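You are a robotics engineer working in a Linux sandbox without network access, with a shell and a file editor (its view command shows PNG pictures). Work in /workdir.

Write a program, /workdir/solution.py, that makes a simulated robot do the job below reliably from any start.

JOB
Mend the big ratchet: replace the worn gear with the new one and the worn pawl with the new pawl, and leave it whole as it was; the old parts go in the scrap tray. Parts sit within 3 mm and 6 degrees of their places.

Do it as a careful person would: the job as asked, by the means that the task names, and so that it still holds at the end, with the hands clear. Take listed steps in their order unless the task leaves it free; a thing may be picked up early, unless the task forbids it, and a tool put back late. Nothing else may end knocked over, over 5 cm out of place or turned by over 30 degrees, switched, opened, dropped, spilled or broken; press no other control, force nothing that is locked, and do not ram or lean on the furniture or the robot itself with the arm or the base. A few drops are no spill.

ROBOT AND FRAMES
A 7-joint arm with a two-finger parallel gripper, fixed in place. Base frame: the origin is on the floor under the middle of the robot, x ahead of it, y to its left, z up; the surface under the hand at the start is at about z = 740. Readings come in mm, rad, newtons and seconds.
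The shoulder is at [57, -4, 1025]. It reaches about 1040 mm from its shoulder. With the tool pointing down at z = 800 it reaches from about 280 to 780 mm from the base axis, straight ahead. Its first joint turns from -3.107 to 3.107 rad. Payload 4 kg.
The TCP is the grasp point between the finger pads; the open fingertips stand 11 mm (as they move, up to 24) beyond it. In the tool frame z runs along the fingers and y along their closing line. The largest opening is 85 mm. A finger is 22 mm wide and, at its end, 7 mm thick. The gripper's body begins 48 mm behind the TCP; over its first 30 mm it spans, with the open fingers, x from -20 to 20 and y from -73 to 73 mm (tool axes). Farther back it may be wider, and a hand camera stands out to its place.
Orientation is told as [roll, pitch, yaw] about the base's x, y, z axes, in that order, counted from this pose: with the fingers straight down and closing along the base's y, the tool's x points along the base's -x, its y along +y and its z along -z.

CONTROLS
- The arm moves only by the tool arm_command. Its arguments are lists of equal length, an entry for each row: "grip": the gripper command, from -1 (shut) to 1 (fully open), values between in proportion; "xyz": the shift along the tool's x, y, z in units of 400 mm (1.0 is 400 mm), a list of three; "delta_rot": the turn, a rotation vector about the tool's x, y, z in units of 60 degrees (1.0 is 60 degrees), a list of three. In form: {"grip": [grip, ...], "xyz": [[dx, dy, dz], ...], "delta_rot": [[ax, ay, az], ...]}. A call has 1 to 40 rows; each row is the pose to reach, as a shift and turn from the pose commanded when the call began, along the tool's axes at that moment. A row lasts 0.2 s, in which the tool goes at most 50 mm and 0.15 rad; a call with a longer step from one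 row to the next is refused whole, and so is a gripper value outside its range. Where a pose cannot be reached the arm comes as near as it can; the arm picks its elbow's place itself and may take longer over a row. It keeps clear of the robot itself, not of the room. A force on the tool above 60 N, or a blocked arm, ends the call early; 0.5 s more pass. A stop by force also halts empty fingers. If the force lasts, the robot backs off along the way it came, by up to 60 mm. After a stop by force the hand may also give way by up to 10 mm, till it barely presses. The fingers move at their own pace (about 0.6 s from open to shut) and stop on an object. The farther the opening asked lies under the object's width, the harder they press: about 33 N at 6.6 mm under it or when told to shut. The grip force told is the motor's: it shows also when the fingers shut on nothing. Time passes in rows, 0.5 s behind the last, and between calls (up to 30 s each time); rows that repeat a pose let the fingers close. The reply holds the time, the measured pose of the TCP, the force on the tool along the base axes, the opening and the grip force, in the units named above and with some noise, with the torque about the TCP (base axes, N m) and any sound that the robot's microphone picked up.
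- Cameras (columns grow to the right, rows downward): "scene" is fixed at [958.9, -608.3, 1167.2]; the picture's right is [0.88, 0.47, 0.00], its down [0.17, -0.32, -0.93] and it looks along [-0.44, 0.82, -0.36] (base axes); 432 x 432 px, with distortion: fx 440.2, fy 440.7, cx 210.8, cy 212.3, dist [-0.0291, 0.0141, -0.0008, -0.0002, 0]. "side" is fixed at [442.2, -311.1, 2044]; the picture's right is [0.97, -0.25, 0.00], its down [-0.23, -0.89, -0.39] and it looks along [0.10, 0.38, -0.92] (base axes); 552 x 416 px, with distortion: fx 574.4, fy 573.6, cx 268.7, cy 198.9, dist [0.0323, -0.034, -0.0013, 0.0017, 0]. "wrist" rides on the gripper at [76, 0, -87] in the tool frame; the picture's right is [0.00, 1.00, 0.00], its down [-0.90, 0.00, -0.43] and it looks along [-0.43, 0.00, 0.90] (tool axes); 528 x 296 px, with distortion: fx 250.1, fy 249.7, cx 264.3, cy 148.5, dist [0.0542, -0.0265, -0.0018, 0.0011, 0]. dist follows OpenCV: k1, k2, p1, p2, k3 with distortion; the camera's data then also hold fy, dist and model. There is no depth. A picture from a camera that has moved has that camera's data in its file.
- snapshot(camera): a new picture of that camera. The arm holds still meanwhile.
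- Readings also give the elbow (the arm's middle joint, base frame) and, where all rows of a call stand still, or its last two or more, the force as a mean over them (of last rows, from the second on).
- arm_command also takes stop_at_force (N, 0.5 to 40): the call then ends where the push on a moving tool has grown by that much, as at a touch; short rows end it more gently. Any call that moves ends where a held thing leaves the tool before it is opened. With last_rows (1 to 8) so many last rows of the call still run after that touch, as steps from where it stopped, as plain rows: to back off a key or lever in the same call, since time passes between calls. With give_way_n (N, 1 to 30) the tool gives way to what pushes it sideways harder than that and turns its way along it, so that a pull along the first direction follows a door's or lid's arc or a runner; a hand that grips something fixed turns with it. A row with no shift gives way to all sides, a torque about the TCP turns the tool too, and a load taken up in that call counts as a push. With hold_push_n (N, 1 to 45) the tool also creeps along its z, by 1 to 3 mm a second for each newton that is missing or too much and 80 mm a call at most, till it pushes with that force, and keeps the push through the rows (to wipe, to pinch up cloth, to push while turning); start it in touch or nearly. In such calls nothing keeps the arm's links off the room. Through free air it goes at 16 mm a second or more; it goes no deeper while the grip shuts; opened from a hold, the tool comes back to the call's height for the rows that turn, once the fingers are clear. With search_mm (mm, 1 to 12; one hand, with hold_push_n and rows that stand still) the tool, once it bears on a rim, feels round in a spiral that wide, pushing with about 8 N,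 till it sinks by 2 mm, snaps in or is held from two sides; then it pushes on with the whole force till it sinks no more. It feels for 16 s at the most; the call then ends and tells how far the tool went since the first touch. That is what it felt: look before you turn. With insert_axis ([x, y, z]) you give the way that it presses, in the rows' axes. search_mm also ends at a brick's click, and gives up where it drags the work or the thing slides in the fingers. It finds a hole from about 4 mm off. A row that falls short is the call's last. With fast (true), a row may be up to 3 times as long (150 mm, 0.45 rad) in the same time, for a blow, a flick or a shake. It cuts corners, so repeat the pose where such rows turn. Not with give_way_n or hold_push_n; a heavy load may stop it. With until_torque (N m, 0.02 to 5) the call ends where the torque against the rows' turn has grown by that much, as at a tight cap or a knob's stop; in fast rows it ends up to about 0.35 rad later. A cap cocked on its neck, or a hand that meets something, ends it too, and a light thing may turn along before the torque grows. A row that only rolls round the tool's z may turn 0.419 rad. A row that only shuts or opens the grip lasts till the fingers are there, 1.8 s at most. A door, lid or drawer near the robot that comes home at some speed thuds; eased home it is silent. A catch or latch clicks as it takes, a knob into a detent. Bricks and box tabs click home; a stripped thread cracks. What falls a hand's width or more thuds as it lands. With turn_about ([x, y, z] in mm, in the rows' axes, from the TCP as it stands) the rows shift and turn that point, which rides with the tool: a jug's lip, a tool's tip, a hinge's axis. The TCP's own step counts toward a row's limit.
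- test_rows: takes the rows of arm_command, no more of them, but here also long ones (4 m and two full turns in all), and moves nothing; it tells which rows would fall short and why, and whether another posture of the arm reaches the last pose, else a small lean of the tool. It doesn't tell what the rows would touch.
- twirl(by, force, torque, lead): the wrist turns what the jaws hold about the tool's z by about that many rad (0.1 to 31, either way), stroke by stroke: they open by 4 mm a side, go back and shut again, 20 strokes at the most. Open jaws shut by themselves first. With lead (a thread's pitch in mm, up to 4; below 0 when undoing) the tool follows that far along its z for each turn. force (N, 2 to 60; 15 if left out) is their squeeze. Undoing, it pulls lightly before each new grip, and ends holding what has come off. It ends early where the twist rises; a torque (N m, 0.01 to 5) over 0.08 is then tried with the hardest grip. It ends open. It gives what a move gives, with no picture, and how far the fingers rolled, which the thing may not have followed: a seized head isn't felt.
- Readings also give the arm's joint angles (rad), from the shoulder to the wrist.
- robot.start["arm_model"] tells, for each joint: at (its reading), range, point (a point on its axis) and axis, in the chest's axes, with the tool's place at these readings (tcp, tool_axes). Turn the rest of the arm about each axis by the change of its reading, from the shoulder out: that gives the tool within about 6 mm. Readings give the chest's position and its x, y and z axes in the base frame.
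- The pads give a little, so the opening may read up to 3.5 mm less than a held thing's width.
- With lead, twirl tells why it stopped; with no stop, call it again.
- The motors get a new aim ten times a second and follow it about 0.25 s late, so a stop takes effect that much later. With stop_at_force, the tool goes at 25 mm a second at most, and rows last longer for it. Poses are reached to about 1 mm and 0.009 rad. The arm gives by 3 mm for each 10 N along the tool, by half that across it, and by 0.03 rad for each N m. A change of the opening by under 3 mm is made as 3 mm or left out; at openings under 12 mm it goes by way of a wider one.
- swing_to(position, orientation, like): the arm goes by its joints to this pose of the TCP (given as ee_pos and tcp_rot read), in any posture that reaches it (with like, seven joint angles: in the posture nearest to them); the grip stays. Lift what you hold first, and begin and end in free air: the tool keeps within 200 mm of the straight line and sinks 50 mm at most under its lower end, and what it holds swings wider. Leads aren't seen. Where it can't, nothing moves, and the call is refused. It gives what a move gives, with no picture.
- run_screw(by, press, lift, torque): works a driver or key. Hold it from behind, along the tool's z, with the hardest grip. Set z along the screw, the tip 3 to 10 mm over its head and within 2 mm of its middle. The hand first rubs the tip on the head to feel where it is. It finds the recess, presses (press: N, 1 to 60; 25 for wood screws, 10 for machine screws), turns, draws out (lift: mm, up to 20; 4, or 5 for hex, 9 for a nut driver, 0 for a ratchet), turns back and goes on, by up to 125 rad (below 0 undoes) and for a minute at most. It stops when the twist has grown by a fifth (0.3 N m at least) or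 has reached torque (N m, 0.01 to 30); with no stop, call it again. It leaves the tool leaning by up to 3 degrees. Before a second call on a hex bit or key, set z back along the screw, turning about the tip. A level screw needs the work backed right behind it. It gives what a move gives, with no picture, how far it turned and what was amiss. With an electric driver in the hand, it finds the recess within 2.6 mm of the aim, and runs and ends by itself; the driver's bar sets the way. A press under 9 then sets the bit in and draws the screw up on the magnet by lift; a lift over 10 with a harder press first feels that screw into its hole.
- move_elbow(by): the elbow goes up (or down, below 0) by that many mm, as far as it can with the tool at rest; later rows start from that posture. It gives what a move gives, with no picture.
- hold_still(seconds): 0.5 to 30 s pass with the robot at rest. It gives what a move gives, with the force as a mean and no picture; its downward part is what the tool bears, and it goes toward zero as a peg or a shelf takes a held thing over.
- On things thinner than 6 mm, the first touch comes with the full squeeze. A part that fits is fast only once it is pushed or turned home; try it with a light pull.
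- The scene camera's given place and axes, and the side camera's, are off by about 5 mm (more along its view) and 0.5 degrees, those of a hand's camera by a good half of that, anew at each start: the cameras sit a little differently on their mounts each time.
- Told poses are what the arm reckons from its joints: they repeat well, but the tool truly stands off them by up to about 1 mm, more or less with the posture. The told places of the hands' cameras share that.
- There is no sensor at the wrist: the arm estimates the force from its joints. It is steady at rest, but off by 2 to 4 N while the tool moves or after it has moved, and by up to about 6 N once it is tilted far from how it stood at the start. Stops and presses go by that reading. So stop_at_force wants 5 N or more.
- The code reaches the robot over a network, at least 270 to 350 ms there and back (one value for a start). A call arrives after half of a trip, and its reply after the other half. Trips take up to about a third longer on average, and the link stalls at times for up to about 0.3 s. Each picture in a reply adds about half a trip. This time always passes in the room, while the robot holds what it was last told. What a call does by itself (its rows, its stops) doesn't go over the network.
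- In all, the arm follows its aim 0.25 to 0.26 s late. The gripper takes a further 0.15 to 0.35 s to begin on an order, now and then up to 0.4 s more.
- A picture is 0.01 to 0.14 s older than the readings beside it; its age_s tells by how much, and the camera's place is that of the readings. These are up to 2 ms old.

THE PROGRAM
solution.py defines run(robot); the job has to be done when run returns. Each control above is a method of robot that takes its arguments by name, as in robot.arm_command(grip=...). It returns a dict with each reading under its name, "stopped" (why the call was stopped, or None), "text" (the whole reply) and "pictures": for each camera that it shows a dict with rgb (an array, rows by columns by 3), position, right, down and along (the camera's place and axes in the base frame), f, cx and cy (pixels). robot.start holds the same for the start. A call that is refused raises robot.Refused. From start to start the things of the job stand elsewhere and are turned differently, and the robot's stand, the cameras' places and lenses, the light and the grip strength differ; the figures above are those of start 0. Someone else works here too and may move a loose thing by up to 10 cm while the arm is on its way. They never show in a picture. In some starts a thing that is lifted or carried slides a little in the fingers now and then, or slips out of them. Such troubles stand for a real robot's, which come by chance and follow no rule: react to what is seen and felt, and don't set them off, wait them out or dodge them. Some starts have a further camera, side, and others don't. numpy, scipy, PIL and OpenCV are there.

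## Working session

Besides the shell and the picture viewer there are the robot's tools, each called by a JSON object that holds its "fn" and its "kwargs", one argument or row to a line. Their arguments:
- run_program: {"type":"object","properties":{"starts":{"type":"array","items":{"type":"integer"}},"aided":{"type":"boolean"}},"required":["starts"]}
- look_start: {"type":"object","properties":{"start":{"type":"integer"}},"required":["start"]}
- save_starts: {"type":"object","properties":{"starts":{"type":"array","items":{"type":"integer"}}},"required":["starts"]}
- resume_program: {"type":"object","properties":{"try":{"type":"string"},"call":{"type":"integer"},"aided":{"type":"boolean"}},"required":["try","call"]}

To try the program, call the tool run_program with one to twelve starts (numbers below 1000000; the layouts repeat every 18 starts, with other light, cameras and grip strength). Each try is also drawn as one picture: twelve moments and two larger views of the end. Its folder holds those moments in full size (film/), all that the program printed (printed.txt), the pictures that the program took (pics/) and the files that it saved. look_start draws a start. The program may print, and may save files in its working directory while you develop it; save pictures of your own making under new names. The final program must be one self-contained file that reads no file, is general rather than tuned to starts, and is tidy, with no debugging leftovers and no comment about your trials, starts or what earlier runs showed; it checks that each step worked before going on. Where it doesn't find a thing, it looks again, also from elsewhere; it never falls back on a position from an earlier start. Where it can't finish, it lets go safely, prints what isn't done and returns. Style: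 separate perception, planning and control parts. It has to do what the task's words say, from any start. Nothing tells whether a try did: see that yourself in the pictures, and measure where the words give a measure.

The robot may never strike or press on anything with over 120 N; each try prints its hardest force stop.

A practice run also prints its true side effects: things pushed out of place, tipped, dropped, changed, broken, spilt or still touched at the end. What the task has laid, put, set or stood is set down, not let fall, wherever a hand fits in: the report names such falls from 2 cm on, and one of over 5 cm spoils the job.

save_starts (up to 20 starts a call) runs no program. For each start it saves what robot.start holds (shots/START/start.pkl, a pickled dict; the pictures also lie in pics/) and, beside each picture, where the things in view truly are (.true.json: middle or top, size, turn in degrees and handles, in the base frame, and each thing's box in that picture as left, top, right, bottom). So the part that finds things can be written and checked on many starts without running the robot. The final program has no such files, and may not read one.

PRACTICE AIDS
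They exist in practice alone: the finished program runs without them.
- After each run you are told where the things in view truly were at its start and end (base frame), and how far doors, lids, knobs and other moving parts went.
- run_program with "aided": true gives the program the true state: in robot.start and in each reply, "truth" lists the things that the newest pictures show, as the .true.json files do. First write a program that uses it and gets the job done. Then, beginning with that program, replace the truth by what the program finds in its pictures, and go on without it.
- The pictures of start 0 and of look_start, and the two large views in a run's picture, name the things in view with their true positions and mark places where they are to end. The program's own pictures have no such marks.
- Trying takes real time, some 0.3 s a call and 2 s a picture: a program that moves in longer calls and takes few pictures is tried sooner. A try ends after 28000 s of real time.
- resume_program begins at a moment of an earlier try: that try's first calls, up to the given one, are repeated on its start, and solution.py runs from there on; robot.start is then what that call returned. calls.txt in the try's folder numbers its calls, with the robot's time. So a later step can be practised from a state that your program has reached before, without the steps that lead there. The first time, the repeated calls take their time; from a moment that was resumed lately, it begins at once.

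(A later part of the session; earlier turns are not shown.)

```bash
cd /workdir && wc -l src/*.py && cat build.sh && cat src/s0_head.py src/s1_geometry.py
```

```text
   15 src/s0_head.py
  396 src/s1_geometry.py
  371 src/s2_perception.py
  364 src/s3_planning.py
  138 src/s4_control.py
  480 src/s5_job.py
 1764 total
#!/bin/bash
cd /workdir; if [ "$1" = final ]; then cat src/s*.py > solution.py; else cat src/s*.py dev/hook.py "$@" > solution.py; fi; python3 -m py_compile solution.py
"""Mend the big ratchet: swap its worn gear and pawl for the new ones and close it again.

The order is that of the leaflet: cover, gear and pawl out; pawl, gear and cover in.
Lengths are in mm and angles in rad. A pose is a 4 x 4 matrix in the base frame.
The parts of this file: geometry, perception, planning, control, and the job itself.
"""
import contextlib
import copy
from dataclasses import dataclass

import cv2
import numpy as np
from scipy import ndimage
from scipy.spatial.transform import Rotation


# ======================================================================================
# Geometry: poses, the hand, and the shapes of the things
# ======================================================================================

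UP = np.array([0.0, 0.0, 1.0])
FINGERS_DOWN = np.diag([-1.0, 1.0, -1.0])
CAMERA_IN_TOOL = np.array([76.0, 0.0, -87.0])
FULL_OPENING = 85.0
BENCH_HEIGHT = 740.0        # as told; the job measures it by touch

# In the ratchet's frame the origin is on the bench under the gear, x along the handle.
POCKET_FLOOR = 17.0
HOUSING_TOP = 36.0
COVER_THICKNESS = 8.0
PAWL_OFFSET = 33.0
TRAY_FLOOR = 4.0


def pose(position=(0.0, 0.0, 0.0), yaw=0.0, pitch=0.0, roll=0.0):
    result = np.eye(4)
    result[:3, :3] = Rotation.from_euler("xyz", [roll, pitch, yaw]).as_matrix()
    result[:3, 3] = position
    return result


def tool_pose(position, yaw, pitch=0.0, roll=0.0):
    """The pose of the TCP, with the angles counted from fingers straight down."""
    result = pose(position, yaw, pitch, roll)
    result[:3, :3] = result[:3, :3] @ FINGERS_DOWN
    return result


def twisted(start, twist):
    """A pose shifted by twist[:3] and turned about its origin by twist[3:], in base axes."""
    result = start.copy()
    result[:3, :3] = Rotation.from_rotvec(twist[3:]).as_matrix() @ start[:3, :3]
    result[:3, 3] += twist[:3]
    return result


def raised(start, by):
    return pose(by * UP) @ start


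def at_height(start, z):
    return raised(start, z - start[2, 3])


def apply(frame, points):
    return np.asarray(points, float) @ frame[:3, :3].T + frame[:3, 3]


def yaw_of(frame):
    """The turn about the vertical, read from the y axis, which a tool's pitch leaves level."""
    return float(np.arctan2(-frame[0, 1], frame[1, 1]))


def tilt_of(frame):
    return float(np.arccos(np.clip(frame[2, 2], -1.0, 1.0)))


def wrapped(angle):
    return (angle + np.pi) % (2 * np.pi) - np.pi


def heading(angle):
    return np.array([np.cos(angle), np.sin(angle), 0.0])


def gap(one, other):
    """The level distance between two poses."""
    return float(np.linalg.norm(one[:2, 3] - other[:2, 3]))


def angle_between(one, other):
    return float(Rotation.from_matrix(one[:3, :3].T @ other[:3, :3]).magnitude())


def turns_of(start, count, sweep=2 * np.pi):
    """A pose turned about the vertical through its origin, in even steps."""
    return [twisted(start, np.r_[np.zeros(5), sweep * i / count]) for i in range(count)]


def finger_reach(opening):
    """How far the fingertips stand beyond the TCP; they swing on parallel links."""
    link, spread = 57.5, 37.0
    swing = spread - (FULL_OPENING - opening) / 2
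    return 11.7 + np.sqrt(link ** 2 - swing ** 2) - np.sqrt(link ** 2 - spread ** 2)


def finger_boxes(opening):
    """Pads, knuckles and links as (lowest corner, highest corner) in the tool frame."""
    half, tip = opening / 2, finger_reach(opening)
    one_side = [((-11, half, tip - 38), (11, half + 7, tip)),
                ((-8, half, tip - 38), (8, half + 13, tip - 4)),
                ((-14, half, tip - 58), (14, half + 16, tip - 33)),
                ((-19, half / 2, -78), (19, half + 12, tip - 52)),
                ((-8, half, -78), (8, half + 32, tip - 50))]
    mirror = np.array([1, -1, 1])
    return [(np.array(a) * flip, np.array(b) * flip) for a, b in one_side for flip in (1, mirror)]


def box_points(corner, opposite, spacing):
    axes = [np.linspace(a, b, int(abs(b - a) / spacing) + 2) for a, b in zip(corner, opposite)]
    return np.stack(np.meshgrid(*axes), -1).reshape(-1, 3)


def hand_points(opening):
    """Points that fill the fingers and, with a margin, the body, camera and wrist (tool frame)."""
    bulk = [((-46, -46, -170), (46, 46, -74)), ((44, -30, -180), (108, 30, -62)),
            ((-58, -58, -370), (58, 58, -170))]
    return np.vstack([box_points(a, b, 7.0) for a, b in finger_boxes(opening)]
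                     + [box_points(a, b, 24.0) for a, b in bulk])


def circle(radius, x=0.0, corners=40):
    angles = np.linspace(0, 2 * np.pi, corners, endpoint=False)
    return np.column_stack([x + radius * np.cos(angles), radius * np.sin(angles)])


def rectangle(x_low, x_high, half_width):
    return mirrored([(x_high, half_width), (x_low, half_width)])


def mirrored(upper_half):
    """A counter-clockwise outline from its half above the x axis, given from right to left."""
    half = np.array(upper_half, float)
    return np.vstack([half, half[::-1] * [1, -1]])


def hull(*outlines):
    return cv2.convexHull(np.vstack(outlines).astype(np.float32))[:, 0].astype(float)


def along_outline(outline, spacing):
    """Evenly spaced points of a closed outline, with its direction there."""
    sides = np.roll(outline, -1, 0) - outline
    lengths = np.linalg.norm(sides, axis=1)
    starts = np.cumsum(lengths) - lengths
    count = max(8, int(lengths.sum() / spacing))
    way = (np.arange(count) + 0.5) * lengths.sum() / count
    side = np.searchsorted(starts, way) - 1
    directions = sides[side] / lengths[side, None]
    return outline[side] + directions * (way - starts[side])[:, None], directions


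def on_level(points, z):
    return np.column_stack([points, np.full(len(points), float(z))])


def inside(outline, points):
    contour = outline.astype(np.float32)
    return np.array([cv2.pointPolygonTest(contour, (x, y), False) > 0
                     for x, y in points.tolist()], bool)


@dataclass
class Prism:
    """An upright convex block; holes are outlines in its top and bottom."""
    outline: np.ndarray
    low: float
    high: float
    colour: str
    holes: tuple = ()

    def corners(self):
        return np.vstack([on_level(self.outline, self.low), on_level(self.outline, self.high)])

    def side_normals(self):
        sides = np.roll(self.outline, -1, 0) - self.outline
        return on_level(sides[:, ::-1] * [1, -1] / np.linalg.norm(sides, axis=1)[:, None], 0)

    def hides(self, points, eye):
        """Which lines of sight from the points to the eye pass through the block."""
        normals = np.vstack([self.side_normals(), UP, -UP])
        limits = np.r_[np.sum(normals[:-2, :2] * self.outline, 1), self.high, -self.low] - 0.25
        beyond = points @ normals.T - limits
        rate = (eye - points) @ normals.T
        rate[np.abs(rate) < 1e-9] = 1e-9
        crossing = -beyond / rate
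        enters = np.where(rate < 0, crossing, 0.0).max(1)
        leaves = np.where(rate > 0, crossing, 1.0).min(1)
        return np.maximum(enters, 0.0) < leaves

    def face_points(self, spacing):
        """Points on all faces, and the outward normals there."""
        low, high = self.outline.min(0), self.outline.max(0)
        grid = np.mgrid[low[0] + spacing / 2:high[0]:spacing, low[1] + spacing / 2:high[1]:spacing]
        flat = grid.reshape(2, -1).T
        flat = flat[inside(self.outline, flat)]
        for hole in self.holes:
            flat = flat[~inside(hole, flat)]
        points = [on_level(flat, self.high), on_level(flat, self.low)]
        normals = [np.tile(UP, (len(flat), 1)), np.tile(-UP, (len(flat), 1))]
        rim, directions = along_outline(self.outline, spacing)
        for z in self.levels(spacing):
            points.append(on_level(rim, z))
            normals.append(on_level(directions[:, ::-1] * [1, -1], 0))
        return np.vstack(points), np.vstack(normals)

    def rim_points(self, spacing):
        """Points on the level edges, and the directions of the edges there."""
        rims = [(self.outline, self.high), (self.outline, self.low)]
        rims += [(hole, z) for hole in self.holes for z in (self.high, self.low)]
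        samples = [(along_outline(outline, spacing), z) for outline, z in rims]
        return (np.vstack([on_level(points, z) for (points, _), z in samples]),
                np.vstack([on_level(directions, 0) for (_, directions), _ in samples]))

    def flank_points(self, eye, spacing):
        """Points on the upright edges that bound the block as seen from the eye."""
        facing = np.sum(self.side_normals()[:, :2] * (eye[:2] - self.outline), 1) > 0
        corners = self.outline[facing != np.roll(facing, 1)]
        return np.vstack([on_level(corners, z) for z in self.levels(spacing)])

    def levels(self, spacing):
        count = max(1, int((self.high - self.low) / spacing))
        return self.low + (np.arange(count) + 0.5) * (self.high - self.low) / count

    def placed(self, x, z):
        shift = np.array([x, 0.0])
        return Prism(self.outline + shift, self.low + z, self.high + z, self.colour,
                     tuple(hole + shift for hole in self.holes))


class Shape:
    """A rigid thing made of prisms, with sample points on its edges and faces."""

    def __init__(self, prisms, spacing=1.5):
        self.prisms, self.spacing = prisms, spacing
        rims = [prism.rim_points(spacing) for prism in prisms]
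        faces = [prism.face_points(1.5 * spacing) for prism in prisms]
        self.rims, self.rim_directions = (np.vstack(part) for part in zip(*rims))
        self.faces, self.normals = (np.vstack(part) for part in zip(*faces))
        self.colours = np.concatenate([[prism.colour] * len(points)
                                       for prism, (points, _) in zip(prisms, faces)])
        self.corners = np.vstack([prism.corners() for prism in prisms])
        self.middle = (self.corners.min(0) + self.corners.max(0)) / 2
        self.height = float(self.corners[:, 2].max())

    def in_sight(self, points, eye):
        return ~np.any([prism.hides(points, eye) for prism in self.prisms], axis=0)

    def edges_seen(self, placed, eye):
        """The edge points that an eye sees and their directions, in the shape's frame."""
        eye = apply(np.linalg.inv(placed), eye)
        flanks = np.vstack([prism.flank_points(eye, self.spacing) for prism in self.prisms])
        points = np.vstack([self.rims, flanks])
        directions = np.vstack([self.rim_directions, np.tile(UP, (len(flanks), 1))])
        seen = self.in_sight(points, eye)
        return points[seen], directions[seen]

    def faces_seen(self, placed, eye):
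        """Face points whose colour can be foretold: points, colours and apparent areas.

        Steel looks grey only where it mirrors the room; elsewhere it mirrors the bench.
        """
        eye = apply(np.linalg.inv(placed), eye)
        rays = (eye - self.faces) / np.linalg.norm(eye - self.faces, axis=1)[:, None]
        facing = np.sum(rays * self.normals, 1)
        mirrored_up = (2 * facing[:, None] * self.normals - rays) @ placed[2, :3]
        told = (facing > 0.1) & (self.colours != "wood")
        told &= (self.colours != "grey") | (mirrored_up > 0.2)
        told[told] = self.in_sight(self.faces[told], eye)
        return self.faces[told], self.colours[told], facing[told]


def gear_prisms(colour):
    return [Prism(circle(18.3), 0, 19, colour), Prism(circle(13.9), 19, 27, colour),
            Prism(rectangle(-9.4, 9.4, 9.4), 27, 50, colour)]


def pawl_prisms(colour):
    body = mirrored([(9.4, 4.1), (4.0, 9.0), (-11.0, 12.0)])
    return [Prism(body, 0, 19, colour), Prism(circle(5.8, corners=20), 19, 43, colour)]


HEAD_OUTLINE = hull(circle(27.3), circle(18.3, 35.0))
POCKET_OUTLINE = mirrored([(42.9, 4.6), (37.4, 9.5), (20.6, 12.6)]
                          + [19.7 * heading(a)[:2] for a in np.linspace(0.55, 3.07, 20)])
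COVER_PRISM = Prism(HEAD_OUTLINE, 0, COVER_THICKNESS, "grey",
                    (circle(14.6), circle(7.4, PAWL_OFFSET, 24)))
BLOCK_PRISM = Prism(rectangle(-34.5, 62.5, 35.5), 0, 12, "wood")
HOUSING_PRISM = Prism(HEAD_OUTLINE, 12, HOUSING_TOP, "grey", (POCKET_OUTLINE,))
HANDLE_PRISMS = [Prism(rectangle(54, 310, 11), 13, 35, "grey"),
                 Prism(rectangle(310, 442, 14), 10, 38, "grey"),
                 Prism(rectangle(114, 146, 40), 0, 22, "wood"),
                 Prism(rectangle(244, 276, 40), 0, 22, "wood")]


def closed_head_prisms(colour):
    square, pin = gear_prisms(colour)[2], pawl_prisms(colour)[1]
    return [BLOCK_PRISM, HOUSING_PRISM, COVER_PRISM.placed(0, HOUSING_TOP),
            square.placed(0, POCKET_FLOOR), pin.placed(PAWL_OFFSET, POCKET_FLOOR)]


WORN_HEAD = Shape(closed_head_prisms("rust"))
MENDED_HEAD = Shape(closed_head_prisms("grey"))
EMPTY_HEAD = Shape([BLOCK_PRISM, HOUSING_PRISM])
RATCHET = Shape([BLOCK_PRISM, HOUSING_PRISM, Prism(HEAD_OUTLINE, 12, POCKET_FLOOR, "grey")]
                + HANDLE_PRISMS, 2.5)
TRAY_INSIDE = rectangle(-57.5, 57.5, 70)
TRAY = Shape([Prism(rectangle(-61.5, 61.5, 74), 0, 32, "red")], 5.0)
HOLLOW_TRAY = Shape([Prism(rectangle(-61.5, 61.5, 74), 0, 32, "red", (TRAY_INSIDE,)),
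                     Prism(TRAY_INSIDE, 0, TRAY_FLOOR, "red")], 2.5)


@dataclass
class Pinch:
    """A spot on a part's axis by which it can be held."""
    height: float
    width: float            # between the pads
    turns: int              # into how many even turns about the axis the grips fall


@dataclass(eq=False)
class Part:
    """A loose part of the ratchet, and how it is held and seated."""
    name: str
    shape: Shape
    colour: str
    seat: np.ndarray        # its pose in the ratchet's frame
    pinches: tuple          # the first is the one to work with
    tip_height: float       # of the fingertips over its foot, when it is held standing
    symmetry: int           # how often it looks the same in a full turn

    @property
    def flat(self):
        return self.shape.height < 10


def gear(name, colour):
    return Part(name, Shape(gear_prisms(colour), 1.3), colour, pose([0, 0, POCKET_FLOOR]),
                (Pinch(43.0, 19.0, 4), Pinch(9.5, 37.0, 24)), tip_height=29.0, symmetry=4)


def pawl(name, colour):
    return Part(name, Shape(pawl_prisms(colour), 1.0), colour, pose([PAWL_OFFSET, 0, POCKET_FLOOR]),
                (Pinch(35.5, 12.0, 36), Pinch(9.5, 22.0, 4)), tip_height=21.0, symmetry=1)


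WORN_GEAR, NEW_GEAR = gear("worn gear", "rust"), gear("new gear", "grey")
WORN_PAWL, NEW_PAWL = pawl("worn pawl", "rust"), pawl("new pawl", "grey")
COVER = Part("cover", Shape([COVER_PRISM]), "grey", pose([0, 0, HOUSING_TOP]),
             (Pinch(4.0, 55.0, 2),), tip_height=1.5, symmetry=1)


class Relief:
    """Heights on a square grid over the bench; its rows run along y."""
    CELL = 2.0
    SIZE = 500

    def __init__(self, middle, heights):
        self.middle = middle
        self.corner = middle[:2] - self.CELL * self.SIZE / 2
        self.heights = np.array(np.broadcast_to(heights, (self.SIZE, self.SIZE)), np.float32)

    def points(self):
        """The middles of all cells, at their heights."""
        line = self.CELL * np.arange(self.SIZE)
        return np.dstack([*np.meshgrid(line + self.corner[0], line + self.corner[1]), self.heights])

    def cells(self, points):
        places = np.rint((points[..., :2] - self.corner) / self.CELL)
        return np.clip(places, 0, self.SIZE - 1).astype(np.int32)

    def under(self, points):
        cells = self.cells(points)
        return self.heights[cells[..., 1], cells[..., 0]]

    def add(self, shape, placed):
        for prism in shape.prisms:
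            corners = apply(placed, prism.corners())
            mask = np.zeros(self.heights.shape, np.uint8)
            cv2.fillConvexPoly(mask, cv2.convexHull(self.cells(corners)), 1)
            for hole in prism.holes:
                cv2.fillPoly(mask, [self.cells(apply(placed, on_level(hole, prism.high)))], 0)
            self.heights[mask > 0] = np.maximum(self.heights[mask > 0], corners[:, 2].max())

    def widened(self, by):
        """The relief with every thing wider by some mm, or narrower if that is below 0."""
        size = 2 * round(abs(by) / self.CELL) + 1
        disc = cv2.getStructuringElement(cv2.MORPH_ELLIPSE, (size, size))
        return Relief(self.middle, (cv2.dilate if by > 0 else cv2.erode)(self.heights, disc))

    def sloped(self, steepness):
        """The relief with its walls turned into steep slopes, so that nearness shows as height."""
        heights = self.heights
        for _ in range(8):
            around = cv2.dilate(heights, np.ones((3, 3), np.uint8))
            heights = np.maximum(heights, around - steepness * self.CELL)
        return Relief(self.middle, heights)

    def clearance(self, points):
        """How far the points along the last but one axis could sink before one of them touches."""
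        return (points[..., 2] - self.under(points)).min(-1)
```

```bash
cd /workdir && cat src/s2_perception.py
```

```text
# ======================================================================================
# Perception: colour classes, and fitting the shapes to pictures
# ======================================================================================

# Log colour ratios (red to green, green to blue) counted from those of the bench's wood.
# They change little with shadow, exposure or a camera's colour cast. Glare turns red to pink.
PALETTE = {"wood": [(0.01, 0.01)], "grey": [(-0.18, -0.31)], "cloth": [(-0.2, -0.05)],
           "rust": [(0.25, 0.02)], "red": [(0.7, -0.25), (0.38, -0.3)]}


def colour_shares(rgb):
    """For each colour of the palette, how much each pixel has of it (0 to 1)."""
    logs = np.log(cv2.GaussianBlur(rgb.astype(np.float32), (0, 0), 0.9) + 5.0)
    warmth, yellowness = logs[..., 0] - logs[..., 1], logs[..., 1] - logs[..., 2]
    wood = (warmth > 0.03) & (warmth < 0.3) & (yellowness > 0.2) & (logs[..., 1] > 3.8)
    warmth, yellowness = (ratio - (np.median(ratio[wood]) if wood.sum() > 500 else usual)
                          for ratio, usual in ((warmth, 0.15), (yellowness, 0.35)))
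    distances = np.stack([np.min([np.hypot(warmth - a, yellowness - b) for a, b in shades], axis=0)
                          for shades in PALETTE.values()])
    distances[list(PALETTE).index("cloth")] += 0.04
    weights = np.exp((distances.min(0) - distances) / 0.04)
    return dict(zip(PALETTE, (weights / weights.sum(0)).astype(np.float32)))


def sample(image, pixels):
    """An image's values at any array of (column, row) places, interpolated."""
    flat = pixels.reshape(-1, 2).astype(np.float32)
    width = 4096
    padded = np.zeros((-(-max(len(flat), 1) // width) * width, 2), np.float32)
    padded[:len(flat)] = flat
    values = cv2.remap(image, padded.reshape(-1, width, 2), None, cv2.INTER_LINEAR)
    return values.reshape(len(padded), -1)[:len(flat)].reshape(pixels.shape[:-1] + image.shape[2:])


class View:
    """One picture with its camera, its colours and its edges.

    mount is a twist in the camera's axes that corrects its told pose. It is shared by all
    views of a camera. tool and opening, if given, tell where the fingers cover the picture.
    """

    def __init__(self, picture, mount, tool=None, opening=None):
        self.told = np.eye(4)
        self.told[:3] = np.column_stack([picture[key] for key in
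                                         ("right", "down", "along", "position")])
        self.mount, self.tool = mount, tool
        self.focal = np.array([picture["f"], picture.get("fy", picture["f"])], float)
        self.centre = np.array([picture["cx"], picture["cy"]], float)
        self.distortion = np.array(picture.get("dist", np.zeros(5)), float)
        self.colours = colour_shares(picture["rgb"])
        self.measure_edges(picture["rgb"])
        self.usable = np.zeros(picture["rgb"].shape[:2], np.float32)
        self.usable[2:-2, 2:-2] = 1
        if tool is not None:
            self.mask_fingers(opening)

    def measure_edges(self, rgb):
        logs = cv2.GaussianBlur(np.log(rgb.astype(np.float32) + 16.0), (0, 0), 0.7)
        red, green, blue = cv2.split(logs)
        channels = cv2.merge([logs.mean(2), 1.5 * (red - green), 1.5 * (green - blue)])
        self.slope_x = cv2.Scharr(channels, cv2.CV_32F, 1, 0) / 32
        self.slope_y = cv2.Scharr(channels, cv2.CV_32F, 0, 1) / 32
        xx, yy = (self.slope_x ** 2).sum(2), (self.slope_y ** 2).sum(2)
        xy = (self.slope_x * self.slope_y).sum(2)
        # The edges' directions as doubled angles, so that their polarity does not count.
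        field = cv2.merge([xx - yy, 2 * xy]) / (xx + yy + 0.04 ** 2)[..., None]
        self.edge_field = cv2.GaussianBlur(field, (0, 0), 0.8)

    def mask_fingers(self, opening):
        fingers = np.zeros(self.usable.shape, np.uint8)
        for corner, opposite in finger_boxes(opening):
            self.paint(fingers, apply(self.tool, box_points(corner, opposite, 6.0)))
        self.usable[cv2.dilate(fingers, np.ones((5, 5), np.uint8)) > 0] = 0

    def paint(self, mask, points):
        """Mark in a mask what a convex body with these points covers."""
        pixels, ahead = self.project(points)
        if ahead.sum() > 2:
            cv2.fillConvexPoly(mask, cv2.convexHull(pixels[ahead].round().astype(np.int32)), 1)

    def covered(self, known, colour=None):
        """The pixels of known things (pairs of a shape and its pose), or of one colour of them."""
        mask = np.zeros(self.usable.shape, np.uint8)
        for shape, placed in known:
            for prism in shape.prisms:
                if colour in (None, prism.colour):
                    self.paint(mask, apply(placed, prism.rim_points(4.0)[0]))
        return cv2.dilate(mask, np.ones((5, 5), np.uint8)) > 0

    def apart_from(self, known, blur=0.0):
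        """This view with the edges and colours of known things toned down, and maybe blurred."""
        outlines = np.zeros(self.usable.shape, np.uint8)
        for shape, placed in known:
            _, pixels, normals = self.edges_of(shape, placed)
            strokes = pixels[:, None] + normals[:, None, ::-1] * [[2, -2], [-2, 2]]
            cv2.polylines(outlines, strokes.round().astype(np.int32), False, 1, 3)
        view = copy.copy(self)
        view.edge_field = self.edge_field * (self.usable * (1 - 0.8 * outlines))[..., None]
        view.edge_field = view.edge_field.astype(np.float32)
        if blur:
            view.edge_field = blur * cv2.GaussianBlur(view.edge_field, (0, 0), blur)
        view.colours = {colour: np.where(self.covered(known, colour), share / 2, share)
                        for colour, share in self.colours.items()}
        return view

    def frame(self, mount=None):
        return self.told @ twisted(np.eye(4), self.mount if mount is None else mount)

    @property
    def eye(self):
        return self.frame()[:3, 3]

    def project(self, points, mount=None):
        """The pixels of points, and which of the points lie in front of the lens."""
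        local = apply(np.linalg.inv(self.frame(mount)), points)
        flat = local[..., :2] / np.maximum(local[..., 2:], 1.0)
        ahead = (local[..., 2] > 1.0) & (np.abs(flat).max(-1) < 1.4)
        x, y = np.moveaxis(np.clip(flat, -1.4, 1.4), -1, 0)
        k1, k2, p1, p2, k3 = self.distortion
        r2 = x * x + y * y
        radial = 1 + np.minimum(r2, 2.0) * (k1 + np.minimum(r2, 2.0) * (k2 + r2 * k3))
        bent = np.stack([x * radial + 2 * p1 * x * y + p2 * (r2 + 2 * x * x),
                         y * radial + p1 * (r2 + 2 * y * y) + 2 * p2 * x * y], -1)
        return bent * self.focal + self.centre, ahead

    def shows(self, points):
        pixels, ahead = self.project(points)
        return ahead & (sample(self.usable, pixels) > 0.9)

    def point_at(self, pixel, z):
        """The point at height z that a pixel shows."""
        flat = (np.array([[pixel]], float) - self.centre) / self.focal
        ray = self.frame()[:3, :3] @ np.r_[cv2.undistortPoints(flat, np.eye(3),
                                                               self.distortion)[0, 0], 1.0]
        return self.eye + ray * (z - self.eye[2]) / min(ray[2], -1e-3)

    def blobs(self, colour, z, smallest, largest, known=()):
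        """Patches of a colour beside known things, taken to lie at height z: (middle, area)."""
        mask = (self.colours[colour] * self.usable > 0.5) & ~self.covered(known, colour)
        for tidying in (cv2.MORPH_CLOSE, cv2.MORPH_OPEN):
            mask = cv2.morphologyEx(mask.astype(np.uint8), tidying, np.ones((3, 3), np.uint8))
        _, _, stats, middles = cv2.connectedComponentsWithStats(mask)
        found = []
        for pixels, middle in zip(stats[1:, cv2.CC_STAT_AREA], middles[1:]):
            if pixels >= 6:
                point, right, below = (self.point_at(middle + step, z)
                                       for step in ((0, 0), (1, 0), (0, 1)))
                area = pixels * abs(np.cross(right - point, below - point)[2])
                if smallest <= area <= largest:
                    found.append((point, area))
        return found

    def edges_of(self, shape, placed):
        """A shape's edge points in this picture: own frame, pixels, unit normals."""
        points, directions = shape.edges_seen(placed, self.eye)
        pixels = self.project(apply(placed, points))[0]
        tangents = self.project(apply(placed, points + 0.1 * directions))[0] - pixels
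        lengths = np.linalg.norm(tangents, axis=1)
        keep = self.shows(apply(placed, points)) & (lengths > 0.35 * np.median(lengths))
        return points[keep], pixels[keep], (tangents[:, ::-1] * [1, -1])[keep] / lengths[keep, None]

    def nearest_edges(self, pixels, normals, reach):
        """Along each normal, the offset (px) of the likeliest edge and the trust in it."""
        steps = np.arange(-reach - 1, reach + 1.01, 0.5)
        places = pixels[:, None] + steps[None, :, None] * normals[:, None]
        slope_x, slope_y = sample(self.slope_x, places), sample(self.slope_y, places)
        nx, ny = normals[:, 0, None, None], normals[:, 1, None, None]
        across = np.linalg.norm(slope_x * nx + slope_y * ny, axis=2)
        along = np.linalg.norm(slope_x * ny - slope_y * nx, axis=2)
        before, middle, after = across[:, :-2], across[:, 1:-1], across[:, 2:]
        peaks = (middle >= before) & (middle > after) & (middle > 1.2 * along[:, 1:-1])
        strength = peaks * middle ** 2 / (middle ** 2 + 0.04 ** 2)
        best = np.argmax(strength * np.exp(-(steps[1:-1] / reach) ** 2), axis=1)
        before, middle, after, strength = (values[np.arange(len(best)), best]
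                                           for values in (before, middle, after, strength))
        between = 0.25 * (after - before) / np.maximum(2 * middle - before - after, 1e-6)
        return steps[1:-1][best] + np.clip(between, -0.5, 0.5), strength


def match_scores(shape, placed, views, shifts):
    """How well a shape's edges and colours match the views, for each shift of its pose."""
    edge_sum, colour_sum = np.zeros(len(shifts)), np.zeros(len(shifts))
    edge_count = colour_area = 0.0
    for view in views:
        points, pixels, normals = view.edges_of(shape, placed)
        field = sample(view.edge_field, shifted_pixels(view, apply(placed, points), shifts))
        doubled = np.column_stack([normals[:, 0] ** 2 - normals[:, 1] ** 2,
                                   2 * normals[:, 0] * normals[:, 1]])
        edge_sum += np.einsum("snk,nk->s", field, doubled)
        edge_count += len(points)
        points, colours, areas = shape.faces_seen(placed, view.eye)
        points = apply(placed, points)
        shown = view.shows(points)
        for colour in np.unique(colours[shown]):
            chosen = shown & (colours == colour)
            shares = sample(view.colours[colour], shifted_pixels(view, points[chosen], shifts))
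            colour_sum += shares @ areas[chosen]
            colour_area += areas[chosen].sum()
    return edge_sum / max(edge_count, 40.0), colour_sum / max(colour_area, 15.0)


def shifted_pixels(view, points, shifts):
    """The pixels of points after each of the shifts; the lens's distortion is held fixed."""
    frame = view.frame()
    local = apply(np.linalg.inv(frame), points)
    bend = view.project(points)[0] - view.focal * local[:, :2] / local[:, 2:]
    moved = local.astype(np.float32) + (shifts @ frame[:3, :3]).astype(np.float32)[:, None]
    return moved[..., :2] / moved[..., 2:] * view.focal.astype(np.float32) + bend.astype(np.float32)


@dataclass
class Fit:
    """A pose found for a shape, and how well edges and colours bear it out (0 to 1)."""
    pose: np.ndarray
    edges: float
    colour: float

    @property
    def score(self):
        return self.edges * (0.5 + self.colour)


def rated(shape, placed, views):
    edges, colour = match_scores(shape, placed, views, np.zeros((1, 3)))
    return Fit(placed, float(edges[0]), float(colour[0]))


def level_shifts(radius, step):
    line = np.arange(-np.ceil(radius / step), np.ceil(radius / step) + 1) * step
    shifts = on_level(np.stack(np.meshgrid(line, line), -1).reshape(-1, 2), 0)
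    return shifts[np.linalg.norm(shifts, axis=1) <= radius + 0.01]


def search(shape, guesses, views, shifts, supports=None):
    """The best shift for each guessed pose, the best matches first.

    With a relief of supports, each shifted pose is also raised or lowered till it rests on them.
    """
    fits = []
    for guess in guesses:
        tried = shifts
        if supports:
            points = apply(guess, shape.rims[::3]) + shifts[:, None]
            tried = shifts - supports.clearance(points)[:, None] * UP
        edges, colour = match_scores(shape, guess, views, tried)
        best = int(np.argmax(edges + 0.5 * colour))
        fits.append(Fit(pose(tried[best]) @ guess, float(edges[best]), float(colour[best])))
    return sorted(fits, key=lambda fit: -fit.score)


ON_A_LEVEL = np.array([10.0, 10.0, 0.0, 0.0, 0.0, 0.3])
IN_SPACE = np.array([8.0, 8.0, 8.0, 0.3, 0.3, 0.3])
MOUNT_PLAY = np.array([3.0, 3.0, 3.0, 0.005, 0.005, 0.005])


def align(sightings, start, play, mount_play=np.zeros(6), reaches=(3.0, 2.0, 1.5, 1.5)):
    """Move a pose, and the camera's mount if it has play, until the edges lie on the pictures'.

    sightings are pairs of a shape and a view. The plays are the expected errors of the six
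    parts of each twist; a part without play stays as it is. Returns the pose and the mount.
    """
    plays = np.r_[play, mount_play]
    free = np.flatnonzero(plays)
    state = np.r_[np.zeros(6), sightings[0][1].mount]
    for reach in reaches:
        placed = twisted(start, state[:6])
        rows, misses = [np.diag(1 / plays[free])], [-state[free] / plays[free]]
        for shape, view in sightings:
            points, _, normals = view.edges_of(shape, placed)

            def pixels_at(values):
                return view.project(apply(twisted(start, values[:6]), points), values[6:])[0]

            pixels = pixels_at(state)
            offsets, trust = view.nearest_edges(pixels, normals, reach)
            rates = np.column_stack([
                np.sum((pixels_at(state + 0.01 * plays * (np.arange(12) == i)) - pixels) * normals, 1)
                / (0.01 * plays[i]) for i in free])
            weights = np.sqrt(trust / (1 + (2 * offsets / reach) ** 2) * 60 / max(len(points), 60))
            rows.append(rates * weights[:, None])
            misses.append(offsets * weights)
        state[free] += np.linalg.lstsq(np.vstack(rows), np.concatenate(misses), rcond=None)[0]
    return twisted(start, state[:6]), state[6:]


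def refined(shape, start, views, play=ON_A_LEVEL, reaches=(3.0, 2.0, 1.5, 1.5)):
    placed, _ = align([(shape, view) for view in views], start, play, reaches=reaches)
    return rated(shape, placed, views)


def best_of(fits):
    return max(fits, key=lambda fit: fit.score, default=None)


def locate(shape, guesses, views, shifts, supports=None, tries=3):
    """The best level fit of a shape near any of the guessed poses."""
    rough = search(shape, guesses, views, shifts, supports)[:tries]
    return best_of(refined(shape, fit.pose, views) for fit in rough)


def first_calibration(shape, guess, views):
    """A rough pose and mount from views taken from opposite sides, each fitted on its own."""
    own = [locate(shape, [guess], [view], level_shifts(16, 1.5)).pose for view in views]
    rows = [np.hstack([np.eye(3), -view.told[:3, :3]])[:2] for view in views]
    prior = np.hstack([np.zeros((3, 3)), 0.2 * np.eye(3)])
    solution = np.linalg.lstsq(np.vstack(rows + [prior]),
                               np.concatenate([placed[:2, 3] for placed in own] + [np.zeros(3)]),
                               rcond=None)[0]
    return pose([*solution[:2], guess[2, 3]], yaw_of(own[0])), np.r_[solution[3:], np.zeros(3)]


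def find_head(view, bench_height):
    """The ratchet's head among the rust-coloured patches of a view, or None."""
    best = best_of(locate(WORN_HEAD, turns_of(pose([*point[:2], bench_height]), 24), [view],
                          level_shifts(24, 3), tries=2)
                   for point, _ in view.blobs("rust", bench_height + 55, 150, 3000))
    return best if best and best.edges > 0.35 and best.colour > 0.5 else None


def find_tray(view, bench_height):
    """The scrap tray among the red patches of a view, or None."""
    best = best_of(locate(TRAY, turns_of(pose([*point[:2], bench_height]), 18, np.pi), [view],
                          level_shifts(48, 4), tries=2)
                   for point, _ in view.blobs("red", bench_height + 15, 5000, 60000))
    return best if best and best.edges > 0.35 and best.colour > 0.6 else None


def centred(part, turned, point):
    """A pose of a part, shifted so that the part's middle is at a point."""
    return pose(point - apply(turned, part.shape.middle)) @ turned


def find_standing(part, point, views, supports, step):
    """The best fit of a part that stands upright near a point."""
    turns = turns_of(pose(), round(72 / step / part.symmetry), 2 * np.pi / part.symmetry)
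    return locate(part.shape, [centred(part, turned, point) for turned in turns], views,
                  level_shifts(11 * step, step), supports)


def tumbled_turns(part):
    """The orientations in which a part may come to lie, in even steps."""
    step = np.radians(18)
    spins = turns_of(pose(), 20 if part.flat else 8 // part.symmetry, 2 * np.pi / part.symmetry)
    for tilt in step * np.arange(4 if part.flat else 11):
        for towards in turns_of(pose(pitch=tilt), max(1, round(2 * np.pi * np.sin(tilt) / step))):
            yield from (towards @ spin for spin in spins)


def find_tumbled(part, point, views, supports, known):
    """The best fit of a part that lies near a point in any way. The last two views look aslant."""
    coarse = Shape(part.shape.prisms, 3.5)
    rough = search(coarse, [centred(part, turned, point) for turned in tumbled_turns(part)],
                   [view.apart_from(known, 2.2) for view in views[-2:]], level_shifts(33, 3), supports)
    views = [view.apart_from(known) for view in views]
    better = sorted((refined(coarse, fit.pose, views, IN_SPACE, (7, 5, 4, 3, 2)) for fit in rough[:40]),
                    key=lambda fit: -fit.score)
    return best_of(refined(part.shape, fit.pose, views, IN_SPACE, (4, 3, 2, 2, 1.5, 1.5))
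                   for fit in better[:6])


def find_slide(part, expected, view):
    """By how many mm a held part hangs lower in the fingers than expected."""
    fit = search(part.shape, [expected], [view], np.outer(np.arange(-24, 2, 0.5), UP))[0]
    return expected[2, 3] - fit.pose[2, 3]


def bare_bench(views, points):
    """At which points of the bench's plane any of the views sees wood."""
    return np.any([view.shows(points) & (sample(view.colours["wood"], view.project(points)[0]) > 0.6)
                   for view in views], axis=0)
```

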